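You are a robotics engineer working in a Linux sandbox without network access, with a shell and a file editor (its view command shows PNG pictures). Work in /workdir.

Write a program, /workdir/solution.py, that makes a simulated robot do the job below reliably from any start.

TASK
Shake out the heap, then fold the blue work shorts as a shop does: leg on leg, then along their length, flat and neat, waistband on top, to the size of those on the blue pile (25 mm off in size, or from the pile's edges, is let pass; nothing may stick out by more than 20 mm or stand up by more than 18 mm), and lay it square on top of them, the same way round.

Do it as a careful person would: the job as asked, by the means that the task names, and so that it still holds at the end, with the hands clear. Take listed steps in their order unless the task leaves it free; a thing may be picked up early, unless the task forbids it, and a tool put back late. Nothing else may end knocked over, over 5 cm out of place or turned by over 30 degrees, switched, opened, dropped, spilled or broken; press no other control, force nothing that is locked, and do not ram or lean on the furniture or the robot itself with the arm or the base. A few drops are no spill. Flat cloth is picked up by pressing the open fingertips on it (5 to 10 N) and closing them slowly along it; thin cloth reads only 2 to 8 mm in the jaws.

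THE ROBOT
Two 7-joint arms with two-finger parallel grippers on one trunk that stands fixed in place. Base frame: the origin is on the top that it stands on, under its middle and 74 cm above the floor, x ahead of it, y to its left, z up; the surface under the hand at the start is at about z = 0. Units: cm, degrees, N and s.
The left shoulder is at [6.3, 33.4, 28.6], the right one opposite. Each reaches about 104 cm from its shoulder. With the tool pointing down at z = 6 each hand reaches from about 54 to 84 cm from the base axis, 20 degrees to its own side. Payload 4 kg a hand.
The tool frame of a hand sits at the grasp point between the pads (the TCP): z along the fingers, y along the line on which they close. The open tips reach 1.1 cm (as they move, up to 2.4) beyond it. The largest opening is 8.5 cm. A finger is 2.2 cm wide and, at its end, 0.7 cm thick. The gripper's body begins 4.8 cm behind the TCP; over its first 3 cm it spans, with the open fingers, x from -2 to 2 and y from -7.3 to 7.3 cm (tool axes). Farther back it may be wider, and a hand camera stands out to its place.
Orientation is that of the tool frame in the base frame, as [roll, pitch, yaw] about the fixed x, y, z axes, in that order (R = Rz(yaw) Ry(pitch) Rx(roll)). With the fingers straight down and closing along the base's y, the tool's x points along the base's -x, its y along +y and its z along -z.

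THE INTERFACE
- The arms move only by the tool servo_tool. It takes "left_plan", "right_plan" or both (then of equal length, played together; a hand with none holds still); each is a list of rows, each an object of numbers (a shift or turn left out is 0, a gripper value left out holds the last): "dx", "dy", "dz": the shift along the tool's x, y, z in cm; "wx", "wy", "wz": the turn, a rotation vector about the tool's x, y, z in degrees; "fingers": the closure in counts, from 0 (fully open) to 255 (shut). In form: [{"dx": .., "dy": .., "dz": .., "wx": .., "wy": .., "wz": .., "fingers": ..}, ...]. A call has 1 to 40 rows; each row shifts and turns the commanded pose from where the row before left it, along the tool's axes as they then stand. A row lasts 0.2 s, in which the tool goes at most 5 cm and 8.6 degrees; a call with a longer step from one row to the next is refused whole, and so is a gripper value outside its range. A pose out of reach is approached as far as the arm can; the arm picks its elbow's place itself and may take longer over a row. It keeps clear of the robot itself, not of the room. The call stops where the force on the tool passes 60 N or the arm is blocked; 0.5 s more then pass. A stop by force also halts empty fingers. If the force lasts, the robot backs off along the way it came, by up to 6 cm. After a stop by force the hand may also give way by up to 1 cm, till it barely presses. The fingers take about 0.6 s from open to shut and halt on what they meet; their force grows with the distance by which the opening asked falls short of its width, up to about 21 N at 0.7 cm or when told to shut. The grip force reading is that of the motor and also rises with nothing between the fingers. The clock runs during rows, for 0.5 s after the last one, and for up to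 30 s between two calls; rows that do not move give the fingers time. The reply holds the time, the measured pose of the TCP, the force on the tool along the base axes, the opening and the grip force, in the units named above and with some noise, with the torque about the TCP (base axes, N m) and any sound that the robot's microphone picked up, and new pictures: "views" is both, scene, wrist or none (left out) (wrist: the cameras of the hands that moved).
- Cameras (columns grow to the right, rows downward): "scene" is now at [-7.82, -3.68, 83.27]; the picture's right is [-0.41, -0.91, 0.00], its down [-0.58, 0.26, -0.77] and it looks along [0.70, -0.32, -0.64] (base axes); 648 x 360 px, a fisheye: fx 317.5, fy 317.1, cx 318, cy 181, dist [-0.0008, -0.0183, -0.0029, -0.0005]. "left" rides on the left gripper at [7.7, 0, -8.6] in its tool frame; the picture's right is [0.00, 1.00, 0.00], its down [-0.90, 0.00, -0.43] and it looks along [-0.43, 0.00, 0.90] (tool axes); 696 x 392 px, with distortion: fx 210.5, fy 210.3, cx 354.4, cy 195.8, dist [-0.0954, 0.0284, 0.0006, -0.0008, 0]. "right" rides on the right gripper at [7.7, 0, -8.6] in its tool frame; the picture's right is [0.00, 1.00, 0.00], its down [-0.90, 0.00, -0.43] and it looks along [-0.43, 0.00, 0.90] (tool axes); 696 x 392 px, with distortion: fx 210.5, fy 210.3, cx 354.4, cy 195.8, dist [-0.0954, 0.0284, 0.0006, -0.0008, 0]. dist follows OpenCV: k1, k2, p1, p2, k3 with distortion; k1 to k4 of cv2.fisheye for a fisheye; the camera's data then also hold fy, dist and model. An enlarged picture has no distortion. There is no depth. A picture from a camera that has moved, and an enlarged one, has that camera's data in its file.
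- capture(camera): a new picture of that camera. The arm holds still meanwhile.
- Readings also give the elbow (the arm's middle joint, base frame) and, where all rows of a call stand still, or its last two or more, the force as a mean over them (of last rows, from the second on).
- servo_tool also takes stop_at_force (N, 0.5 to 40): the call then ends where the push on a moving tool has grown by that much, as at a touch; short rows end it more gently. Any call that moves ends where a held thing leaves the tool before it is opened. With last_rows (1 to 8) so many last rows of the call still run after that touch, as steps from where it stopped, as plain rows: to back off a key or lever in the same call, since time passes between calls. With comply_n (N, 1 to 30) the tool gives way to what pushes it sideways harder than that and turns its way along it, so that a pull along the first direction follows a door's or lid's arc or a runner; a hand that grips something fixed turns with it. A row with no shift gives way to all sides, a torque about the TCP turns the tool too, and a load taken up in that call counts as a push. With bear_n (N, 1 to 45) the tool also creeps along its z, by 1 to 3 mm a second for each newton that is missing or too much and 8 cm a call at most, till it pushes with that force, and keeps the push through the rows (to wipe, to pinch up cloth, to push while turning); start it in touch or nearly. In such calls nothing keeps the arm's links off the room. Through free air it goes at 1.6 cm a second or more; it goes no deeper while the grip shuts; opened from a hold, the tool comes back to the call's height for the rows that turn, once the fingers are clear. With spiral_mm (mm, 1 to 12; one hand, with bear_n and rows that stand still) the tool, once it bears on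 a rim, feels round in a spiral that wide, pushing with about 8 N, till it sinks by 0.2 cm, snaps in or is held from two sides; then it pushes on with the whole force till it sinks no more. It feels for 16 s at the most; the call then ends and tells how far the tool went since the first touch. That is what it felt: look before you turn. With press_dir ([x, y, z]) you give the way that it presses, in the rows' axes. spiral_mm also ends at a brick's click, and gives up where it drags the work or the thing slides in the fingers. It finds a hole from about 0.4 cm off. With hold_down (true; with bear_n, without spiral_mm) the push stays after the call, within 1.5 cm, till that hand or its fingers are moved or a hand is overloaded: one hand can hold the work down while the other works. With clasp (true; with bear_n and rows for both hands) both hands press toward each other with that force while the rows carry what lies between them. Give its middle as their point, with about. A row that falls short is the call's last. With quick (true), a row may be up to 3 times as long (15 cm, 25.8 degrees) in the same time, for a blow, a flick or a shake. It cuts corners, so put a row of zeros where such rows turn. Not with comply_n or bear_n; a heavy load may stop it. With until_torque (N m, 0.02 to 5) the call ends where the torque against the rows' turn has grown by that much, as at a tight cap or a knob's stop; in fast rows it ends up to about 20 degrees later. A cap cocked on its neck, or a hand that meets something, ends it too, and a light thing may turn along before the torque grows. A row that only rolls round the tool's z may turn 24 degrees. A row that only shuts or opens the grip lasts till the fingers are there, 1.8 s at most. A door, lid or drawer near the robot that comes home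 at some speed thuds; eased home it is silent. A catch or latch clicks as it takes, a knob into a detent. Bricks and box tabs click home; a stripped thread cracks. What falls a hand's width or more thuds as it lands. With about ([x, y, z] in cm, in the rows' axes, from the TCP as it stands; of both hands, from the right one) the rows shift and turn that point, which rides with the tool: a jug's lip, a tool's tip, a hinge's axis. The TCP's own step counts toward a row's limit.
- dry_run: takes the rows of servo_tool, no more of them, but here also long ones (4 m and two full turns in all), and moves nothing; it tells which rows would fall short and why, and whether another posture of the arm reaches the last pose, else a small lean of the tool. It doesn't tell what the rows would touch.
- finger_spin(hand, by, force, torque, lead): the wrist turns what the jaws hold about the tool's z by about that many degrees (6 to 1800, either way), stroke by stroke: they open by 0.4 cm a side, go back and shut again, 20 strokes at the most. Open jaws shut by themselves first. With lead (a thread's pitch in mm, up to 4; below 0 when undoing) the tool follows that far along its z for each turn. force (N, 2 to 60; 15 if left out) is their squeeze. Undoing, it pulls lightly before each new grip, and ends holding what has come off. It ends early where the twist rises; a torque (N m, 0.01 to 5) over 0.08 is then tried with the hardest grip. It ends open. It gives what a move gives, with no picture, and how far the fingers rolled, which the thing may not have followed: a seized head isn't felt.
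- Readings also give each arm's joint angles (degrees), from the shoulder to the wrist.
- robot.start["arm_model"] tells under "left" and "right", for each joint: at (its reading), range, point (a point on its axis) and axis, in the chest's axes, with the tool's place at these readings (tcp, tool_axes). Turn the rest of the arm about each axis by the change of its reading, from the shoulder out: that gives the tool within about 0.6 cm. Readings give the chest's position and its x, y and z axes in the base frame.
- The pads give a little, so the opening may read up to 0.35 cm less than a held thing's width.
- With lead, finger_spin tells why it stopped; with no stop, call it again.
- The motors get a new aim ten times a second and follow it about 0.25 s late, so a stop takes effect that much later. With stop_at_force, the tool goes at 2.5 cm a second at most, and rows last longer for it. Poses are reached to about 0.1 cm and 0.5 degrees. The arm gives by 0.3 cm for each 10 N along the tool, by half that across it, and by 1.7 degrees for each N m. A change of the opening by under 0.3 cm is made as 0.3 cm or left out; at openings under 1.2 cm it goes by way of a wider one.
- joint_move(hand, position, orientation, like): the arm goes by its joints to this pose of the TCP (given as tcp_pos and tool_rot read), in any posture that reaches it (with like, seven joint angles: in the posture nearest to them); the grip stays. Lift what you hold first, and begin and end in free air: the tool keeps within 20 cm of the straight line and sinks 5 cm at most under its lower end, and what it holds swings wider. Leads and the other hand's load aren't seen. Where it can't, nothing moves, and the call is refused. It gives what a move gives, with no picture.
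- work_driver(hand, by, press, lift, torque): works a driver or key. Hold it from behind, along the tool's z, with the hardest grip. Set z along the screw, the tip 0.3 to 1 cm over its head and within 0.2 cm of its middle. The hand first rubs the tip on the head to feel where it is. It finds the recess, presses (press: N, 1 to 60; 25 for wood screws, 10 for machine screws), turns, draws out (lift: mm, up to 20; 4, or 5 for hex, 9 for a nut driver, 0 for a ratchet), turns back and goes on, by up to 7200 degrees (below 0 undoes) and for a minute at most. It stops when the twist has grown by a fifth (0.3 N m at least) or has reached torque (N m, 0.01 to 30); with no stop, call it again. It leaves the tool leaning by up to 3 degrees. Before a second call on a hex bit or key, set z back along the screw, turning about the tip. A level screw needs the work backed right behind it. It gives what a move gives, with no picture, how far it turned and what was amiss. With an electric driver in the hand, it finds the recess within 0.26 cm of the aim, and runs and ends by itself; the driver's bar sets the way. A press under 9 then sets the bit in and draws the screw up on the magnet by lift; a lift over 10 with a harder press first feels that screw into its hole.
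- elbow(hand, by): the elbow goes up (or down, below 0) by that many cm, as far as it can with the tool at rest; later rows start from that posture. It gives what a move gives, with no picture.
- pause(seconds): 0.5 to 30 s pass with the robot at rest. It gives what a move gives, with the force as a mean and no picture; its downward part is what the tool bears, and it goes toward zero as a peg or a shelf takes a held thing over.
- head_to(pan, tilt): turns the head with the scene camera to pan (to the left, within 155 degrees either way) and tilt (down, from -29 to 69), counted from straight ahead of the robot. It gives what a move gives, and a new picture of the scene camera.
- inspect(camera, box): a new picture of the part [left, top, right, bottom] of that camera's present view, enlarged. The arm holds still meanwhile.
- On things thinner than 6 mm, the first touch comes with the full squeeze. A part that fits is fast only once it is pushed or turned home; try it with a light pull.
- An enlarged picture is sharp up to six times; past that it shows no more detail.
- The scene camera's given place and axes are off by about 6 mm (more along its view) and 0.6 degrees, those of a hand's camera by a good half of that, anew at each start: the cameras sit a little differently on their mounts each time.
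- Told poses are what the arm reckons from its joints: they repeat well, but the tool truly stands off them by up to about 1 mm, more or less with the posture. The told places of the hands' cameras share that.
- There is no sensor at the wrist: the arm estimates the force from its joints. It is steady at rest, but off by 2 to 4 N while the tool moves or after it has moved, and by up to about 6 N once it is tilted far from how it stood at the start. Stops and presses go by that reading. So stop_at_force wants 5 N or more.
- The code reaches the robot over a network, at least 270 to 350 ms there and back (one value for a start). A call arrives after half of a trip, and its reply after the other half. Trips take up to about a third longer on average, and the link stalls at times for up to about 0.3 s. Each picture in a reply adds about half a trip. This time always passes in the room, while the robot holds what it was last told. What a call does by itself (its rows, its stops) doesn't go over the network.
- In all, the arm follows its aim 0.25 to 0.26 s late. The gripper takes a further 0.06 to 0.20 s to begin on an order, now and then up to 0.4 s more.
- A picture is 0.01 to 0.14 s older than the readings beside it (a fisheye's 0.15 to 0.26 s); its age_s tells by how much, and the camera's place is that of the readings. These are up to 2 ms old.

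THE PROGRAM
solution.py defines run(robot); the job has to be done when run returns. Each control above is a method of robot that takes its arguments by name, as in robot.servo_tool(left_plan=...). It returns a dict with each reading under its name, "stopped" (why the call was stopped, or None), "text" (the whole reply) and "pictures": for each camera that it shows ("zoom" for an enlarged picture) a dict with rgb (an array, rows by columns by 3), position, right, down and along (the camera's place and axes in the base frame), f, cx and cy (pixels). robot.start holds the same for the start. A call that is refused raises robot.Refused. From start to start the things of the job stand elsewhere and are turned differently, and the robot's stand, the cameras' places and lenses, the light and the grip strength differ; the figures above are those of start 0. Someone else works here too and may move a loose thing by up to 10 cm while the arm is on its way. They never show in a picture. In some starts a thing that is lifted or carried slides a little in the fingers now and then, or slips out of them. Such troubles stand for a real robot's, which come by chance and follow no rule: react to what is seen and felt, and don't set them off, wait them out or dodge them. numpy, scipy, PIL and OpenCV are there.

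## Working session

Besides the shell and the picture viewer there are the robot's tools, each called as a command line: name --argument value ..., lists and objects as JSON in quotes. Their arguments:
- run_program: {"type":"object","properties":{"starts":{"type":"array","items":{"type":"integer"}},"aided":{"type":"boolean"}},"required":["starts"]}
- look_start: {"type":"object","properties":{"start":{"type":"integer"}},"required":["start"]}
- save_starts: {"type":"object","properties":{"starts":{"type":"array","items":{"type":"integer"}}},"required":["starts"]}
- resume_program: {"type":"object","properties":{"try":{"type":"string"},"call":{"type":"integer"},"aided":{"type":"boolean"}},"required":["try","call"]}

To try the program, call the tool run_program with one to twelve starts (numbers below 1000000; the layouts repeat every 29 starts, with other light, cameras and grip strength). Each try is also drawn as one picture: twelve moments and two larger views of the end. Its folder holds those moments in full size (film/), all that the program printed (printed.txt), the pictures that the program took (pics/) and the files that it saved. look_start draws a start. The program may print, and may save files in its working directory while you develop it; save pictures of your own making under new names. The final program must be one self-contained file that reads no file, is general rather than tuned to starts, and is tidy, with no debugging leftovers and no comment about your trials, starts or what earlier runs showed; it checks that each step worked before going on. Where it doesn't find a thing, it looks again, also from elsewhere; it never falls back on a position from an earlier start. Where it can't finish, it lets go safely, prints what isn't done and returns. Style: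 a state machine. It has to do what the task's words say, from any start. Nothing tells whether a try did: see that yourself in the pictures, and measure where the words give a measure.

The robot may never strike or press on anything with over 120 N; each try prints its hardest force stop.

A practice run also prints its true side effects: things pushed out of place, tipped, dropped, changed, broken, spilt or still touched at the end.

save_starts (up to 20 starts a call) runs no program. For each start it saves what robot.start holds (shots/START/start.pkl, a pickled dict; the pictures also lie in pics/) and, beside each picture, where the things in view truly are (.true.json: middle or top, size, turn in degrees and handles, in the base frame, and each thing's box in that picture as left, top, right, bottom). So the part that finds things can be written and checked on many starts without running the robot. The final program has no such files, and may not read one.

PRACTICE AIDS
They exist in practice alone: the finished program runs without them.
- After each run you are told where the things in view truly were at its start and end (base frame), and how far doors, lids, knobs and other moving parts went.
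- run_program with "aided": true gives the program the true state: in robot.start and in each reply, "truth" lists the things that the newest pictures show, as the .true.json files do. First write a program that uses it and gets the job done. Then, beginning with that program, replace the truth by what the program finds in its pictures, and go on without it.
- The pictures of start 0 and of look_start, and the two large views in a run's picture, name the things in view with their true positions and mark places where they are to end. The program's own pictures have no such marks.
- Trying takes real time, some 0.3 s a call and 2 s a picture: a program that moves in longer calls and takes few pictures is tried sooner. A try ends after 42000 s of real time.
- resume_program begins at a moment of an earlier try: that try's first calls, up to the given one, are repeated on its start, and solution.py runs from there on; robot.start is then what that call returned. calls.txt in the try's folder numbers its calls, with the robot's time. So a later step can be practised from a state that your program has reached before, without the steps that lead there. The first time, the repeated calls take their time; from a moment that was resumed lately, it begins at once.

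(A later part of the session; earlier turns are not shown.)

View /workdir/dev/m.png

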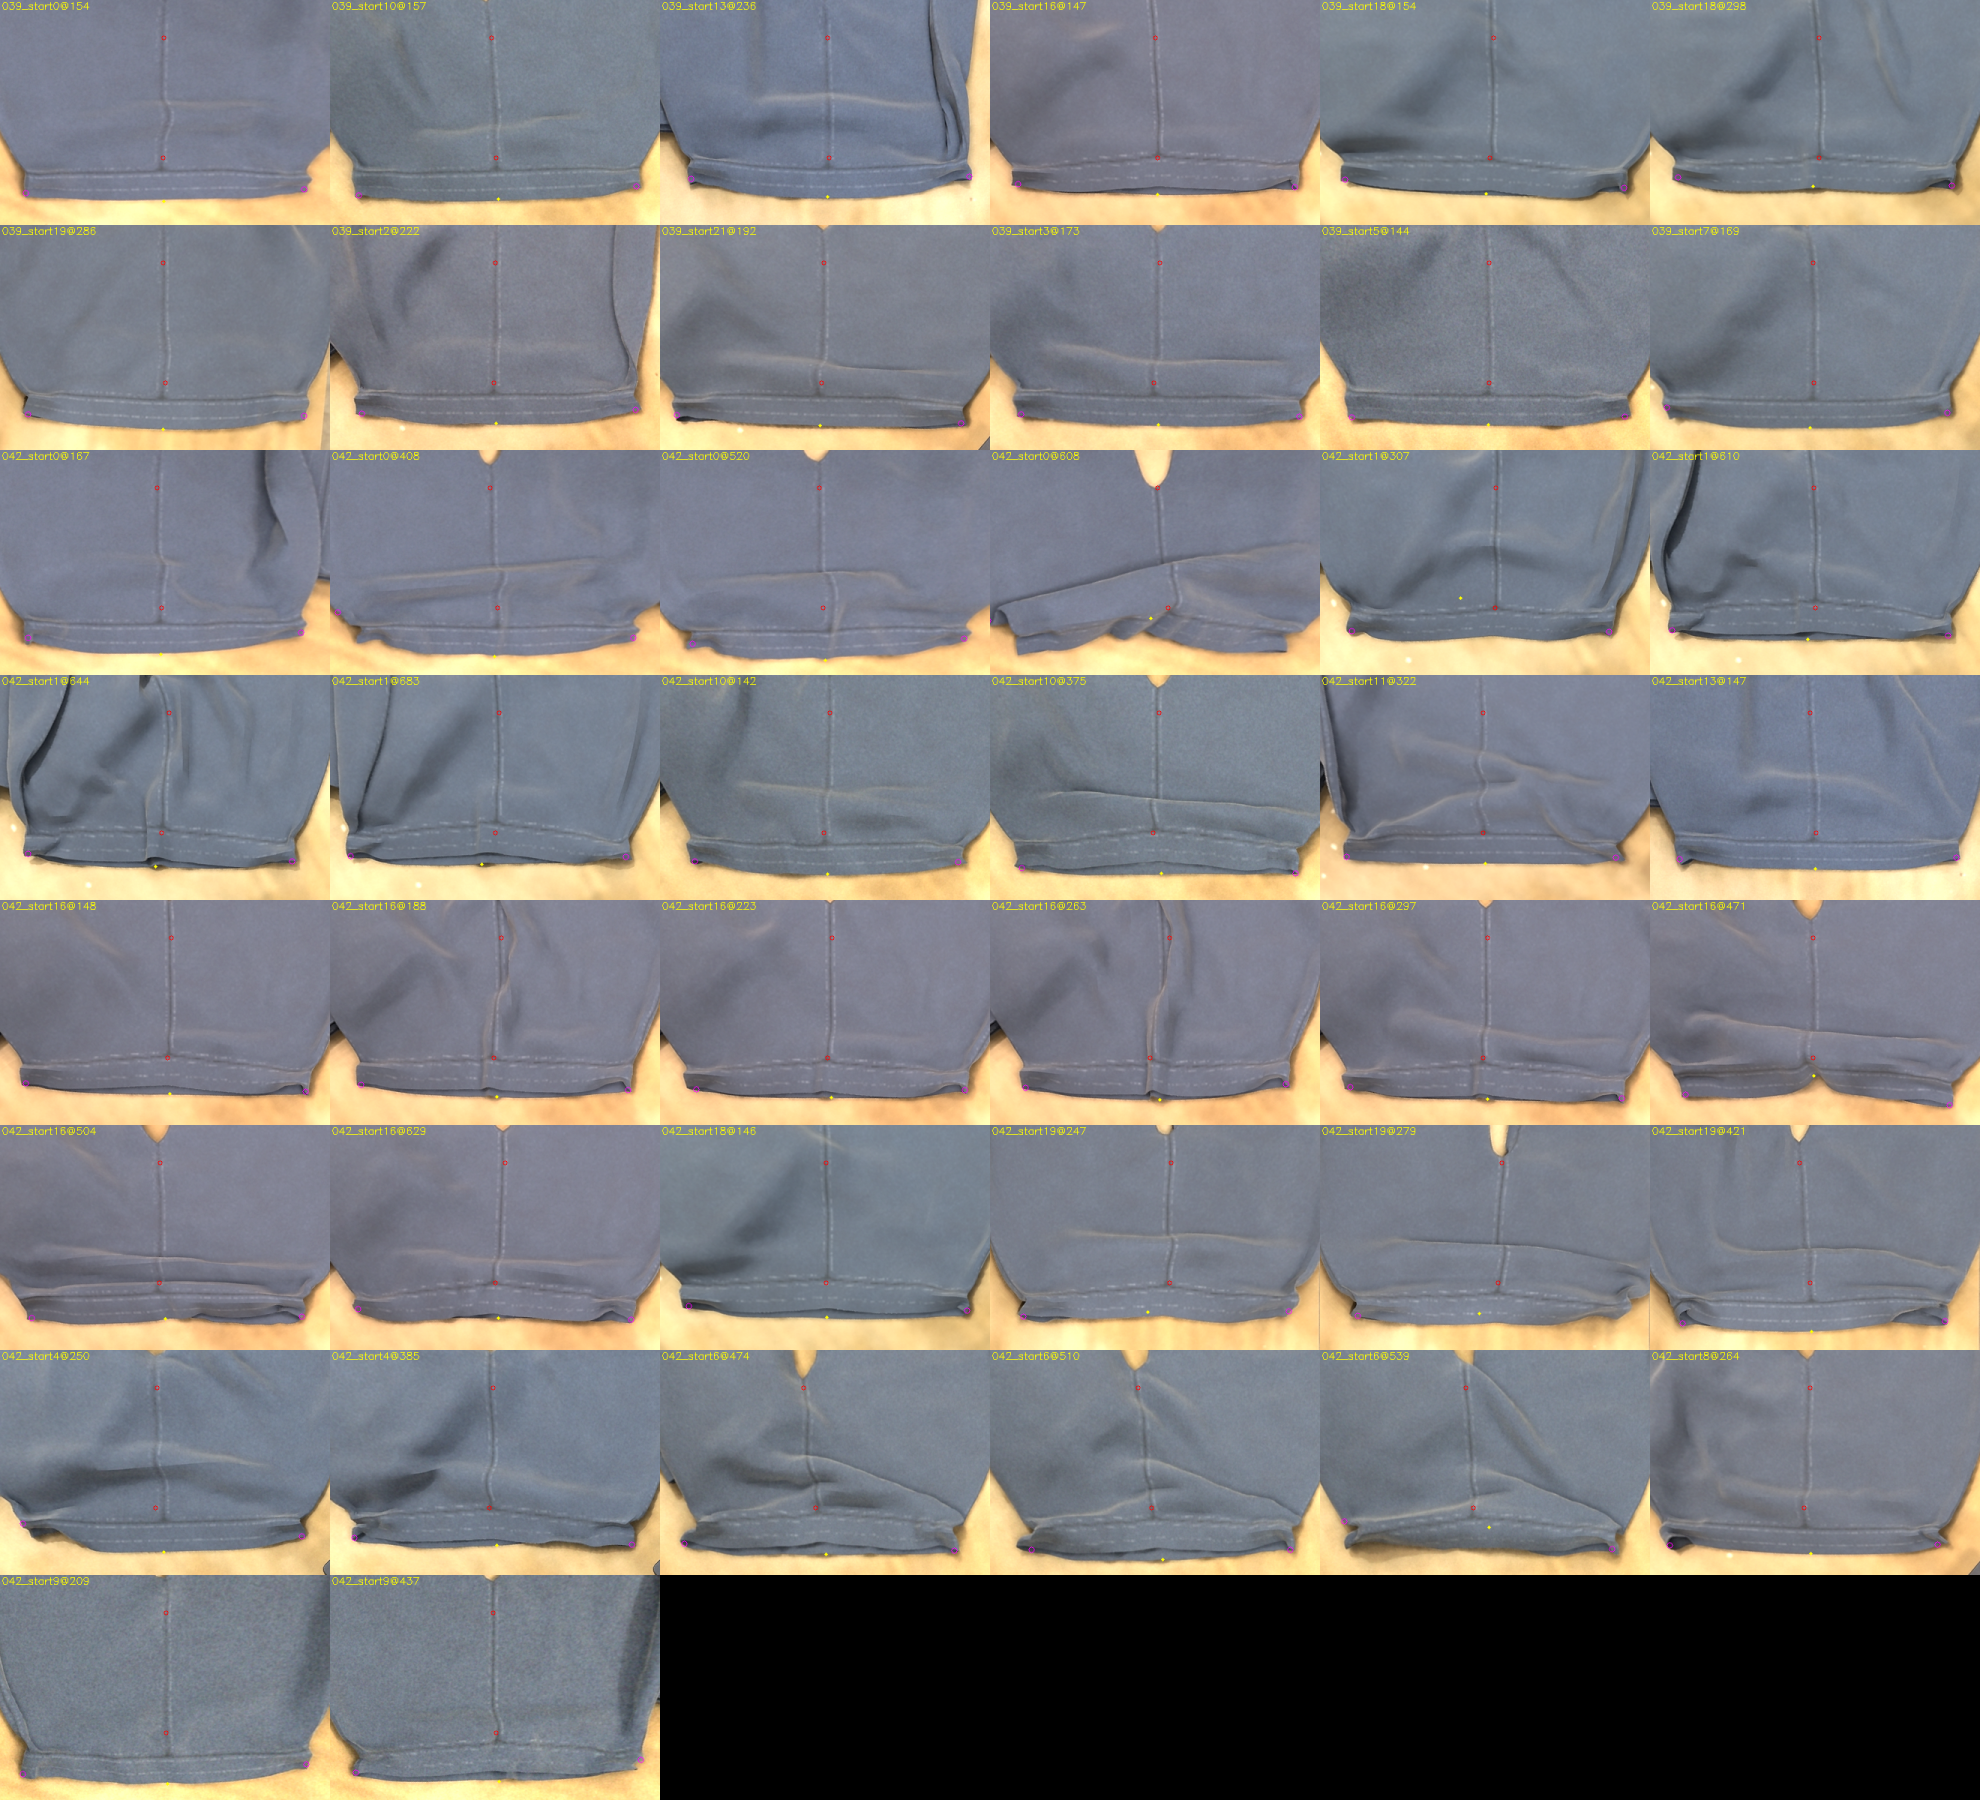

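```bash
cd /workdir; ls; wc -l src/*; cat dev/build.sh; cat src/a_geo* src/b_arms*
```

```text
__pycache__
dev
exp
pics
runs
shots
solution.py
src
src_037
src_039
src_042
src_old
start0
  320 src/a_geo.py
  434 src/b_arms.py
  326 src/c_eye.py
  463 src/d_job.py
  150 src/d_plan.py
    2 src/variants.py
   56 src/z_dev.py
 1751 total
cd /workdir; cat src/a_geo.py src/b_arms.py src/c_eye.py src/d_plan.py src/d_job.py src/z_dev.py src/variants.py > solution.py; python3 -m py_compile solution.py
"""Shake out a pair of shorts, fold them twice and lay them on the pile.

Units are cm and degrees, in the robot's base frame.
"""
import functools
import itertools

import cv2
import numpy as np
from scipy.ndimage import binary_fill_holes, gaussian_filter1d, map_coordinates, median_filter
from scipy.optimize import least_squares
from scipy.spatial.transform import Rotation

HANDS = ("left", "right")
SIDE = {"left": 1, "right": -1}
OTHER = {"left": "right", "right": "left"}

# Outline of a folded pair: first axis from the middle fold to the side seam,
# second axis from the cross fold to the waistband.
FOLDED = np.array([(-15.5, -12.4), (11.2, -12.7), (13.4, 6.5), (5.7, 6.7),
                   (3.7, 9.7), (3.7, 13.8), (-15.1, 14.0)])
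PILE_SIZE, PILE_TOP = (31.7, 27.8), 3.2
WAIST, LENGTH = 37.4, 45.7          # of the shorts when they lie open
LIGHT_PINCH = 3.4   # an opening that gathers only the top layer
TIP = 2.4           # the shut fingertips reach this far beyond the tool point


# ---------------------------------------------------------------- geometry

def unit(v):
    v = np.asarray(v, float)
    return v / (np.linalg.norm(v) + 1e-12)


def dist(a, b):
    return np.linalg.norm(np.asarray(a, float) - b, axis=-1)


def heading(angle):
    return np.array([np.cos(np.radians(angle)), np.sin(np.radians(angle))])


def bearing(v):
    return float(np.degrees(np.arctan2(v[1], v[0])))


def wrap(angle, period=360):
    return (angle + period / 2) % period - period / 2


def short_of(value, least):
    return np.maximum(least - value, 0)


def placed(shape, origin, angle):
    """Points of a shape whose first axis is laid along the given angle."""
    shape = np.asarray(shape, float)
    return (np.asarray(origin) + shape[..., :1] * heading(angle)
            + shape[..., 1:] * heading(angle + 90))


def local(points, origin, angle):
    """The inverse of placed()."""
    d = np.asarray(points, float) - origin
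    return np.stack([d @ heading(angle), d @ heading(angle + 90)], -1)


def lifted(points, z):
    points = np.asarray(points, float)
    return np.concatenate([points, np.full(points.shape[:-1] + (1,), float(z))], -1)


def outline(polygon, spacing=0.5):
    """Evenly spaced points round a polygon."""
    ends = zip(polygon, np.roll(polygon, -1, 0))
    return np.vstack([np.linspace(a, b, max(1, int(dist(a, b) / spacing)), endpoint=False)
                      for a, b in ends])


# ---------------------------------------------------------------- plan grid

RES = 0.25
CORNER = np.array([105.0, 95.0])
GRID = np.stack(np.meshgrid(CORNER[0] - RES * np.arange(440),
                            CORNER[1] - RES * np.arange(760), indexing="ij"), -1)


def cell(points):
    """Column and row of points in the plan grid."""
    return ((CORNER - np.asarray(points, float)) / RES)[..., ::-1]


def value_at(field, points):
    c = cell(points).reshape(-1, 2)
    values = map_coordinates(field, [c[:, 1], c[:, 0]], order=1, mode="nearest")
    return values.reshape(np.shape(points)[:-1])


def disc(radius):
    size = 2 * int(round(radius / RES)) + 1
    return cv2.getStructuringElement(cv2.MORPH_ELLIPSE, (size, size))


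def depth(mask):
    """Signed distance to a mask's border, positive inside."""
    inside = cv2.distanceTransform(mask.astype("u1"), cv2.DIST_L2, 5)
    outside = cv2.distanceTransform((~mask).astype("u1"), cv2.DIST_L2, 5)
    return RES * np.clip(np.where(mask, inside - 0.5, 0.5 - outside), -999, 999)


def grown(mask, by):
    return depth(mask) > -by


def opened(mask, radius):
    return cv2.morphologyEx(mask.astype("u1"), cv2.MORPH_OPEN, disc(radius)) > 0


def filled(polygon):
    mask = np.zeros(GRID.shape[:2], "u1")
    cv2.fillPoly(mask, [np.round(cell(polygon) * 8).astype("i4")], 1, shift=3)
    return mask > 0


def border(mask):
    """Evenly spaced points round a mask, and the inward normals there."""
    rings = cv2.findContours(mask.astype("u1"), cv2.RETR_EXTERNAL, cv2.CHAIN_APPROX_NONE)[0]
    columns, rows = max(rings, key=len)[::4, 0].T
    points = gaussian_filter1d(outline(GRID[rows, columns], RES), 6, axis=0, mode="wrap")
    along = np.roll(points, -1, 0) - np.roll(points, 1, 0)
    return points, along[:, ::-1] * [-1, 1] / (np.linalg.norm(along, axis=1, keepdims=True) + 1e-9)


def area(mask):
    return mask.sum() * RES ** 2


def blobs(mask, least):
    """The connected parts of a mask with at least that area, largest first."""
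    _, labels, stats, _ = cv2.connectedComponentsWithStats(mask.astype("u1"))
    order = 1 + np.argsort(-stats[1:, 4])
    return [labels == i for i in order if stats[i, 4] * RES ** 2 >= least]


# ---------------------------------------------------------------- pictures

def project(picture, points):
    """Pixels of points in a picture, and which of them lie inside it."""
    d = np.asarray(points, float) - picture["position"]
    x, y, z = (d @ np.asarray(picture[axis]) for axis in ("right", "down", "along"))
    k = picture.get("dist")
    if k is not None and picture.get("model") == "fisheye":
        r = np.hypot(x, y) + 1e-9
        t = np.arctan2(r, z)
        gain = t * np.polyval([k[3], k[2], k[1], k[0], 1], t * t) / r
        u, v, seen = x * gain, y * gain, t < 1.1
    else:
        seen = z > 0.5
        u, v = x / np.maximum(z, 0.5), y / np.maximum(z, 0.5)
        if k is not None:
            r2 = u * u + v * v
            seen = seen & (r2 < 5)
            gain = np.polyval([k[4], k[1], k[0], 1], r2)
            u, v = (u * gain + 2 * k[2] * u * v + k[3] * (r2 + 2 * u * u),
                    v * gain + 2 * k[3] * u * v + k[2] * (r2 + 2 * v * v))
    u = u * picture["f"] + picture["cx"]
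    v = v * picture.get("fy", picture["f"]) + picture["cy"]
    rows, columns = picture["rgb"].shape[:2]
    seen = seen & (u >= 0) & (u <= columns - 1) & (v >= 0) & (v <= rows - 1)
    return np.stack([u, v], -1), seen


def sample(picture, image, points):
    """An image's values where its picture shows a 2-d array of points."""
    pixels, seen = project(picture, points)
    pixels = np.where(seen[..., None], pixels, -9).astype("f4")
    return cv2.remap(image, pixels[..., 0], pixels[..., 1], cv2.INTER_LINEAR), seen


def blueness(picture, blur=1.0):
    rgb = cv2.GaussianBlur(picture["rgb"].astype("f4"), (0, 0), blur)
    return (rgb[..., 2] - rgb[..., 0]) / (rgb.sum(-1) + 15)


def plan_blueness(picture, z):
    return sample(picture, blueness(picture), lifted(GRID, z))


def cast(picture, points, z):
    """Where the camera's rays through points meet the level z."""
    eye = np.asarray(picture["position"], float)
    d = np.asarray(points, float) - eye
    return eye[:2] + d[..., :2] * ((z - eye[2]) / np.minimum(d[..., 2:], -1.0))


def corrected(picture, error):
    """A picture with its camera moved by a shift and a turn in its own axes."""
    axes = np.array([picture[axis] for axis in ("right", "down", "along")], float).T
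    right, down, along = (axes @ Rotation.from_rotvec(error[3:], degrees=True).as_matrix()).T
    return dict(picture, position=picture["position"] + axes @ error[:3],
                right=right, down=down, along=along)


def find_pads(picture, tcp, axes):
    """A point on the shut jaws and the point where the picture seems to show it.

    The mark is the pair of light pads between the dark fingers.
    """
    step = 0.05
    face = np.sign(axes[:, 0] @ (picture["position"] - tcp))
    origin = tcp + TIP * axes[:, 2] + 1.1 * face * axes[:, 0]
    z, y = np.meshgrid(np.arange(-4.2, -0.9, step), np.arange(-1.15, 1.16, step), indexing="ij")
    mark = ((z > -3.6) & (abs(y) > 0.07) & (abs(y) < 0.58)).astype("f4")
    z, y = np.meshgrid(np.arange(-7.2, 2.1, step), np.arange(-4.15, 4.16, step), indexing="ij")
    points = origin + z[..., None] * axes[:, 2] + y[..., None] * axes[:, 1]
    grey, _ = sample(picture, picture["rgb"].astype("f4").mean(-1), points)
    match = cv2.matchTemplate(grey, cv2.GaussianBlur(mark, (0, 0), 1.2), cv2.TM_CCOEFF_NORMED)
    _, best, _, (column, row) = cv2.minMaxLoc(match)
    if best < 0.8:
        return None
    return origin, origin + (row * step - 3) * axes[:, 2] + (column * step - 3) * axes[:, 1]


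def camera_error(view, sightings):
    """The mounting error that explains where the pads were seen."""
    def misfit(error):
        moved = corrected(view, error)
        off = [project(moved, true)[0] - project(view, seen)[0] for true, seen in sightings]
        return np.r_[np.ravel(off) / 0.3, error / [0.6, 0.6, 1.2, 0.6, 0.6, 0.6]]
    return least_squares(misfit, np.zeros(6), loss="soft_l1", f_scale=3).x


def tones(picture):
    """The blueness of the table's wood and of the cloth."""
    blue, seen = plan_blueness(picture, 0)
    wood = float(np.percentile(blue[seen & (dist(GRID, (26, 0)) < 12)], 40))
    near = seen & (GRID[..., 0] > 18) & (dist(GRID, (0, 0)) < 90)
    cloth = opened(near & (blue > wood + 0.17) & (blue < wood + 0.33), 5)
    return wood, float(np.percentile(blue[cloth], 60)) if cloth.any() else wood + 0.23


def find_table(picture, wood, hidden):
    """The corners of the table top: the rectangle best lined by steps from wood to dark."""
    blue, seen = plan_blueness(picture, 0)
    red = cv2.GaussianBlur(picture["rgb"][..., 0].astype("f4"), (0, 0), 0.7)
    light = sample(picture, np.log(red + 10), lifted(GRID, 0))[0]
    layers = np.dstack([light, blue, seen & ~hidden]).astype("f4")
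    along, across = np.arange(-20, 115.0), np.arange(-95, 96.0)
    lattice = np.stack(np.meshgrid(along, across, indexing="ij"), -1)
    fits = []
    for angle in np.arange(-70, 70.1, 1):
        where = cell(placed(lattice, (0, 0), angle)).astype("f4")
        turned = cv2.remap(layers, where, None, cv2.INTER_LINEAR)

        def edge(way, axis):
            inner, outer = np.roll(turned, way, axis), np.roll(turned, -way, axis)
            step = np.clip((inner[..., 0] - outer[..., 0]) / 0.25, 0, 1)
            counts = (inner[..., 1] < wood + 0.06) & (np.roll(outer, -way, axis)[..., 1] < wood + 0.17)
            return (step * counts - 0.2) * inner[..., 2] * outer[..., 2]

        lefts = np.where(across > 10, edge(1, 1).cumsum(0), -99)
        rights = np.where(across < -10, edge(-1, 1).cumsum(0), -99)
        fronts = edge(1, 0).cumsum(1)
        rows, left, right = np.arange(len(along)), lefts.argmax(1), rights.argmax(1)
        score = lefts[rows, left] + rights[rows, right] + fronts[rows, left] - fronts[rows, right]
        far = np.where(along > 45, score, -99).argmax()
        fits.append((score[far], angle, along[far], across[left[far]], across[right[far]]))
    _, angle, far, left, right = max(fits)
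    return placed([(-20, right), (far, right), (far, left), (-20, left)], (0, 0), angle)


def fit_outline(shape, mask, hidden, guesses, foot=None):
    """The (misfit, origin, angle) of a shape whose border best follows a mask's.

    The misfit is the share of the area in which the two differ. For a thick
    thing, foot tells where the picture shows the lower end of its sides.
    """
    field, blind = depth(mask), depth(hidden)
    rim = outline(shape)

    def offsets(x):
        points = placed(rim, x[:2], x[2])
        off = value_at(field, points)
        if foot is not None:
            off = np.minimum(off, value_at(field, foot(points)))
        return np.where(value_at(blind, points) > -1, 0.3, off)

    def misfit(x):
        return area((filled(placed(shape, x[:2], x[2])) ^ mask) & ~hidden) / max(area(mask), 1)

    fits = [least_squares(offsets, guess, loss="cauchy", f_scale=0.5, max_nfev=25).x
            for guess in sorted(guesses, key=misfit)[:5]]
    best = min(fits, key=misfit)
    return misfit(best), best[:2], wrap(best[2])


def find_pile(picture, parts, hidden):
    """The (misfit, centre, angle) of the pile, from the pieces of cloth seen at its top's level."""
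    def foot(points):
        return cast(picture, lifted(points, PILE_TOP / 2), PILE_TOP)

    fits = [(1.0, np.zeros(2), 0.0)]
    for part in parts:
        part = binary_fill_holes(part)
        middle = GRID[part].mean(0)
        guesses = [np.r_[middle - placed((-2.5, -1), (0, 0), a), a] for a in range(0, 360, 10)]
        fits.append(fit_outline(FOLDED, part, hidden, guesses, foot))
    return min(fits, key=lambda fit: fit[0])


def shadow(picture, rods, z):
    """What rods (end, end, radius) hide of the level z in a picture."""
    eye = np.asarray(picture["position"], float)
    rays = lifted(GRID[::2, ::2], z) - eye
    rays /= np.linalg.norm(rays, axis=-1, keepdims=True)
    hidden = np.zeros(rays.shape[:2], bool)
    for a, b, radius in rods:
        for point in np.linspace(a, b, 2 + int(dist(a, b) / 4)) - eye:
            hidden |= rays @ point > np.sqrt(max(point @ point - radius ** 2, 0))
    return hidden.repeat(2, 0).repeat(2, 1)


# ---------------------------------------------------------------- arms
#
# A pose is [x, y, z, yaw, lean_x, lean_y]: the place of the shut fingertips, the
# side on which the hand's camera stands, and where the fingers point off the plumb.

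UPPER_ARM, FOREARM, HAND = 42.1, 31.4, 33.4
DOWN = np.diag([1.0, -1.0, -1.0])
# The knuckles and the camera's corners, from the fingertips, in the tool's axes.
BULGES = np.array([(0, 7, -8.5), (0, -7, -8.5), (10, 4, -10), (10, -4, -10)])


def shoulder(hand):
    return np.array([6.0, 33.0 * SIDE[hand], 28.6])


def tool_axes(pose):
    lean = Rotation.from_rotvec([pose[5], -pose[4], 0], degrees=True)
    return (lean * Rotation.from_euler("z", pose[3], degrees=True)).as_matrix() @ DOWN


def posture(hand, tip, leans):
    """For each lean: how far the arm is from being at ease, and its upper arm's angle from upright."""
    size = np.linalg.norm(leans, axis=-1, keepdims=True) + 1e-9
    axis = np.concatenate([np.sin(np.radians(size)) * leans / size, -np.cos(np.radians(size))], -1)
    wrist = tip - HAND * axis - shoulder(hand)
    span, out = np.linalg.norm(wrist, axis=-1), np.linalg.norm(wrist[..., :2], axis=-1)
    rise = np.arctan2(wrist[..., 2], out)

    def corner(side, other):
        return np.arccos(np.clip((side ** 2 + span ** 2 - other ** 2) / (2 * side * span), -1, 1))

    slope = rise - corner(FOREARM, UPPER_ARM)
    along = np.cos(slope) * (wrist[..., :2] * axis[..., :2]).sum(-1) / out + np.sin(slope) * axis[..., 2]
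    bend = np.degrees(np.arccos(np.clip(along, -1, 1)))
    return (np.maximum.reduce([0 * span, span - 70.5, 30 - span, 15 - out, (bend - 106) / 2]),
            90 - np.degrees(rise + corner(UPPER_ARM, FOREARM)))


def eased(hand, pose, way=None):
    """The pose with the least added lean, along a given way or else the arm's, that is at ease.
< truncated lines 386-486 >
...ANDS:
            tcp, (front, _, along) = self.tcp(hand), self.axes(hand).T
            palm = tcp - 9 * along
            rods += [(tcp - 18 * along, palm, 5.5), (palm, palm + 7 * front, 4), (palm, tcp, 3)]
        return rods

    def fingers(self, hand):
        """The open fingers as rods."""
        tcp, (_, across, along) = self.tcp(hand), self.axes(hand).T
        return [(tcp + side * 5 * across + 1.5 * along, tcp + side * 6 * across - 6 * along, 2)
                for side in (1, -1)] + [(tcp - 6 * along - 5 * across, tcp - 6 * along + 5 * across, 2.5)]

    def rows(self, hand, poses, fingers):
        place, axes, rows = self.tcp(hand), self.axes(hand), []
        for i, pose in enumerate(poses):
            to_axes = tool_axes(pose)
            to_place = pose[:3] - TIP * to_axes[:, 2]
            turn = Rotation.from_matrix(axes.T @ to_axes).as_rotvec(degrees=True)
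            row = dict(zip(("dx", "dy", "dz", "wx", "wy", "wz"),
                           map(float, np.r_[axes.T @ (to_place - place), turn])))
            if fingers is not None:
                counts = np.atleast_1d(fingers)
                row["fingers"] = int(counts[min(i, len(counts) - 1)])
                self.shut[hand] = row["fingers"] == 255
            rows.append(row)
            place, axes = to_place, to_axes
        return rows

    def play(self, paths, fingers=None, **options):
        """Runs one row for each pose. Fingers: counts for all hands, or by hand."""
        counts = fingers if isinstance(fingers, dict) else dict.fromkeys(paths, fingers)
        plans = {hand + "_plan": self.rows(hand, poses, counts.get(hand))
                 for hand, poses in paths.items()}
        return self.read(self.robot.servo_tool(**plans, **options))

    def route(self, stations, step):
        """Poses, one for each row, that lead the hands together through the stations."""
        turn = 7.5 if step < 5 else min(2.2 * step, 22)
        here = {hand: self.poses[hand] for station in stations for hand in station}
        paths = {hand: [] for hand in here}
        for station in stations:
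            goal = {hand: np.asarray(station.get(hand, here[hand]), float) for hand in here}
            ts = np.linspace(0, 1, 41)
            fine = {hand: np.array([here[hand] + t * (goal[hand] - here[hand]) for t in ts])
                    for hand in here}
            for hand in here:
                fine[hand][1:] = [eased(hand, pose) if pose[2] > 7 else pose for pose in fine[hand][1:]]
                goal[hand] = fine[hand][-1]
            moves = np.array([np.diff(poses, axis=0) for poses in fine.values()])
            turns = np.linalg.norm(moves[..., 3:], axis=-1)
            shifts = np.linalg.norm(moves[..., :3], axis=-1) + TIP * np.radians(turns)
            clock = np.r_[0, np.cumsum(np.maximum(shifts / step, turns / turn).max(0) + 1e-6)]
            ticks = np.linspace(0, clock[-1], int(np.ceil(clock[-1])) + 1)[1:]
            for hand in here:
                paths[hand] += list(np.stack([np.interp(ticks, clock, c) for c in fine[hand].T], -1))
            here = goal
        return paths

    def move(self, *stations, step=9.0, fingers=None):
        """Moves through stations, each a pose by hand, at step cm a row."""
        paths = self.route(stations, step)
        for _ in range(4):
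            for first in range(0, len(next(iter(paths.values()))), 40):
                part = {hand: poses[first:first + 40] for hand, poses in paths.items()}
                reply = self.play(part, fingers, quick=step > 5 or first > 0)
                if reply["stopped"]:
                    raise Setback("a move was stopped: " + str(reply["stopped"]))
                gaps = np.max([dist(np.array(poses)[:, :3], self.poses[hand][:3])
                               for hand, poses in part.items()], axis=0)
                if gaps[-1] > 1.2:
                    break
            else:
                return
            log('SHORT', gaps[-1].round(1), reply['text'].replace('\n', ' | '))  #DEV
            self.raise_elbows()
            rest = range(first + min(gaps.argmin() + 1, len(gaps) - 1), len(next(iter(paths.values()))))
            paths = self.route([{hand: poses[i] for hand, poses in paths.items()} for i in rest], step)
        if gaps[-1] > 4:
            raise Setback("an arm can't get where it should")

    def swing(self, start, goal):
        """Stations that lead free hands round their shoulders rather than close past them."""
        stations = [{} for _ in range(4)]
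        for hand in goal:
            centre = shoulder(hand)[:2]
            a, b = start[hand][:2] - centre, goal[hand][:2] - centre
            for station, t in zip(stations, (0.25, 0.5, 0.75, 1)):
                pose = (1 - t) * start[hand] + t * goal[hand]
                pose[:2] = centre + (((1 - t) * np.hypot(*a) + t * np.hypot(*b))
                                     * heading((1 - t) * bearing(a) + t * bearing(b)))
                station[hand] = eased(hand, pose) if t < 1 else pose
        return stations

    def rest_pose(self, hand):
        return np.array([40.0, 56.0 * SIDE[hand], 26, 0, 0, 0])

    def unwind(self, hand, pose):
        """Goes to a pose by the joints, into the usual posture: elbow up and wrist unwound."""
        axes, out = tool_axes(pose), bearing(pose[:3] - shoulder(hand))
        try:
            self.read(self.robot.joint_move(
                hand=hand, position=(pose[:3] - TIP * axes[:, 2]).tolist(),
                orientation=Rotation.from_matrix(axes).as_euler("xyz", degrees=True).tolist(),
                like=[-SIDE[hand] * out, 18, 0, 90, 0, 72, SIDE[hand] * out]))
        except self.robot.Refused:
            log('REFUSED unwind', hand)  #DEV
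            self.move(*self.swing(self.poses, {hand: pose}))

    def home(self, hands=HANDS):
        """Sends hands to their rest poses, first the one that is most on the other's side."""
        for hand in sorted(hands, key=lambda hand: SIDE[hand] * self.xy(hand)[1]):
            self.unwind(hand, self.rest_pose(hand))

    def twisted(self, hand):
        """Whether the arm has wound itself far from its usual posture."""
        joints = self.reply[hand + "_joint angles"]
        out = bearing(self.poses[hand][:3] - shoulder(hand))
        return abs(joints[0] + SIDE[hand] * out) > 80 or abs(joints[2]) > 100 or abs(joints[4]) > 80

    def raise_elbows(self):
        """Brings up an elbow that has drifted sideways; the hands stay where they are."""
        for hand in HANDS:
            _, tilt, drift = self.reply[hand + "_joint angles"][:3]
            if tilt > 12 and 45 < abs(drift) < 100:
                note('elbow ' + hand)  #DEV
                self.read(self.robot.elbow(hand=hand, by=20))
                note('  ->')  #DEV

    def lift(self, z, hands=HANDS):
        """A station straight above the hands, at z or higher."""
        return {hand: raised(self.poses[hand], max(0, z - self.poses[hand][2])) for hand in hands}

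    def withdraw(self, hands=HANDS, fingers=None):
        """Straight up from the cloth, and out of the head camera's way."""
        up = self.lift(14, hands)
        self.move({hand: raised(self.poses[hand], 2) for hand in hands}, up,
                  *self.swing(up, {hand: self.rest_pose(hand) for hand in hands}), step=12, fingers=fingers)
        self.home([hand for hand in hands if self.twisted(hand)])

    def let_go(self, hands=HANDS, opening=5.0):
        self.play({hand: [self.poses[hand]] * 2 for hand in hands}, closure(opening))

    def reach(self, low, openings):
        """Brings free hands down on poses by hand, from above."""
        for hand in filter(self.twisted, low):
            self.move(self.lift(18, [hand]))
            self.home([hand])
        start = self.lift(12, low)
        self.move(start, *self.swing(start, {hand: raised(pose, 11) for hand, pose in low.items()}),
                  {hand: raised(pose, 2.5) for hand, pose in low.items()}, low, low,
                  fingers={hand: closure(openings[hand]) for hand in low})

    def pinch(self, grips, over=0.0, force=7):
        """Presses the open tips on the cloth and closes them slowly along it."""
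        self.reach({hand: level(hand, grip.place, over + 0.5, grip.yaw) for hand, grip in grips.items()},
                   {hand: grip.opening for hand, grip in grips.items()})
        self.work_fingers(grips, np.r_[0, 0, 0, np.linspace(0, 1, 7)], force)
        self.latest = next(iter(grips))
        note('pinch')  #DEV

    def work_fingers(self, grips, shares, force):
        """Moves the pressing fingertips through shares of their grips' closing."""
        self.play({hand: [self.poses[hand]] * len(shares) for hand in grips},
                  {hand: [closure(grip.opening + share * (grip.rest - grip.opening)) for share in shares]
                   for hand, grip in grips.items()}, bear_n=force)

    def thickness_within(self, least, most=np.inf):
        return all(least < self.width(hand) < most for hand in HANDS)

    def grasp(self, grips, least, most=np.inf, over=0.0, force=7):
        """Pinches with both hands, and tells whether they hold the right layers, also when lifted a little.

        If they don't, they spread the cloth out again and leave it.
        """
        self.pinch(grips, over, force)
        if self.thickness_within(least, most):
            low = dict(self.poses)
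            self.move(self.lift(3.5), step=3)
            note('lifted')  #DEV
            if self.thickness_within(least):
                return True
            self.move(low, step=3)
        self.work_fingers(grips, np.linspace(0.8, 0, 6), force)
        self.withdraw()
        return False

    def pat(self, hand, poses, opening):
        """Dabs the fingertips down on each pose in turn, and withdraws."""
        start = self.lift(12, [hand])
        self.move(start, *self.swing(start, {hand: raised(poses[0], 8)}), fingers=closure(opening))
        self.move(*[{hand: raised(pose, z)} for pose in poses for z in (3.7, 0, 0, 0, 3.7)], step=7)
        self.withdraw([hand])

    def shake(self, hands=HANDS, stroke=8):
        reply = self.play({hand: [raised(self.poses[hand], -stroke), self.poses[hand]] * 2
                           + [self.poses[hand]] * 2 for hand in hands}, quick=True)
        if reply["stopped"]:
            raise Setback("the shaking was stopped: " + str(reply["stopped"]))

    def check_hold(self, hands=HANDS):
        for hand in hands:
            if not self.holds(hand):
                raise Setback("the %s hand doesn't hold the cloth" % hand)


class Grip:
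    """A pinch: its place and yaw, and the openings before and after."""

    def __init__(self, place, yaw, opening, rest=0.0):
        self.place, self.yaw, self.opening, self.rest = np.asarray(place, float), yaw, opening, rest


def roll(hand, place, yaw):
    """How far a wrist is rolled from its middle."""
    return abs(yaw - bearing(place - shoulder(hand)[:2]))


def choose_yaws(grips, later=None):
    """Turns each grip by half a turn or not, to leave the wrists the most room.

    Later holds the places by hand to which the cloth is then carried.
    """
    hands = list(grips)
    axis = bearing(grips["left"].place - grips["right"].place) if later else 0
    turn = wrap(bearing(later["left"] - later["right"]) - axis) if later else 0

    def cost(yaws):
        rolls = [roll(hand, grips[hand].place, yaw) for hand, yaw in zip(hands, yaws)]
        if later is None:
            return max(rolls)
        rolls += [roll(hand, later[hand], yaw + turn) for hand, yaw in zip(hands, yaws)]
        cameras = [grips[hand].place + 11 * heading(yaw) for hand, yaw in zip(hands, yaws)]
        camera_under = sum(0.1 * short_of(90, dist(later[hand], shoulder(hand)[:2])) * angle
                           for hand, angle in zip(hands, rolls[2:]))
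        return max(rolls) + 0.1 * sum(rolls) + camera_under + 30 * short_of(dist(*cameras), 6)

    options = [wrap(grips[hand].yaw, 180) + np.array([-180, 0, 180]) for hand in hands]
    for hand, yaw in zip(hands, min(itertools.product(*options), key=cost)):
        grips[hand].yaw = float(yaw)
    return grips


class Hold:
    """Cloth that hangs between the two hands, which keep their distance and their yaws to it."""

    def __init__(self, arms, span, yaw=None):
        self.arms, self.span = arms, span
        self.middle = (arms.xy("left") + arms.xy("right")) / 2
        self.axis = bearing(arms.xy("left") - arms.xy("right"))
        self.height = arms.poses["left"][2]
        self.yaws = {hand: arms.yaw(hand) - self.axis if yaw is None else yaw for hand in HANDS}

    def station(self, middle, z, make=aloft):
        half = self.span / 2 * heading(self.axis)
        return {hand: make(hand, middle + SIDE[hand] * half, z, self.axis + self.yaws[hand]) for hand in HANDS}

    def carry(self, places, z):
        """Lifts the cloth, and brings the hands over places by hand."""
        start, axis, goal = self.middle, self.axis, (places["left"] + places["right"]) / 2
        turn = wrap(bearing(places["left"] - places["right"]) - axis)
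        stations = [self.arms.lift(6), self.station(start, 0.55 * z)]
        for share in np.linspace(0, 1, 3 + int(abs(turn) / 20))[1:]:
            self.axis = axis + share * turn
            stations.append(self.station(start + share * (goal - start), z * min(1, 0.55 + share)))
        self.middle, self.height = goal, z
        self.arms.move(*stations, step=8)
        self.arms.check_hold()

    def stretch(self, most, slack):
        """Draws the hands apart till the cloth is taut, then gives it some slack."""
        arms, stations = self.arms, []
        for self.span in np.linspace(self.span, most, 2 + int((most - self.span) / 2))[1:]:
            stations.append(self.station(self.middle, self.height))
        arms.play({hand: [station[hand] for station in stations] for hand in HANDS}, stop_at_force=6)
        self.span = arms.span() - slack
        log('span', round(arms.span(), 1))  #DEV
        arms.move(self.station(self.middle, self.height))

    def lay(self, end, way, path, over=0.0, step=7.0):
        """Draws the cloth out along a way, by a path of (distance before the end, height)."""
        self.middle = end
        self.arms.move(*[self.station(end - back * way, over + z, aloft if z > 4 else level)
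                         for back, z in path], step=step)
        self.arms.check_hold()

    def release(self, sweep, opening):
        """Opens the hands and sweeps each a little way, so that the pinched pleat falls over."""
        arms, paths = self.arms, {}
        for hand in HANDS:
            pose = raised(arms.poses[hand], 0.4 * opening * abs(arms.axes(hand)[2, 1]))
            paths[hand] = [eased(hand, shifted(pose, share * sweep)) for share in (0, 0.2, 0.6, 1, 1)]
        arms.play(paths, closure(opening), quick=True)
```

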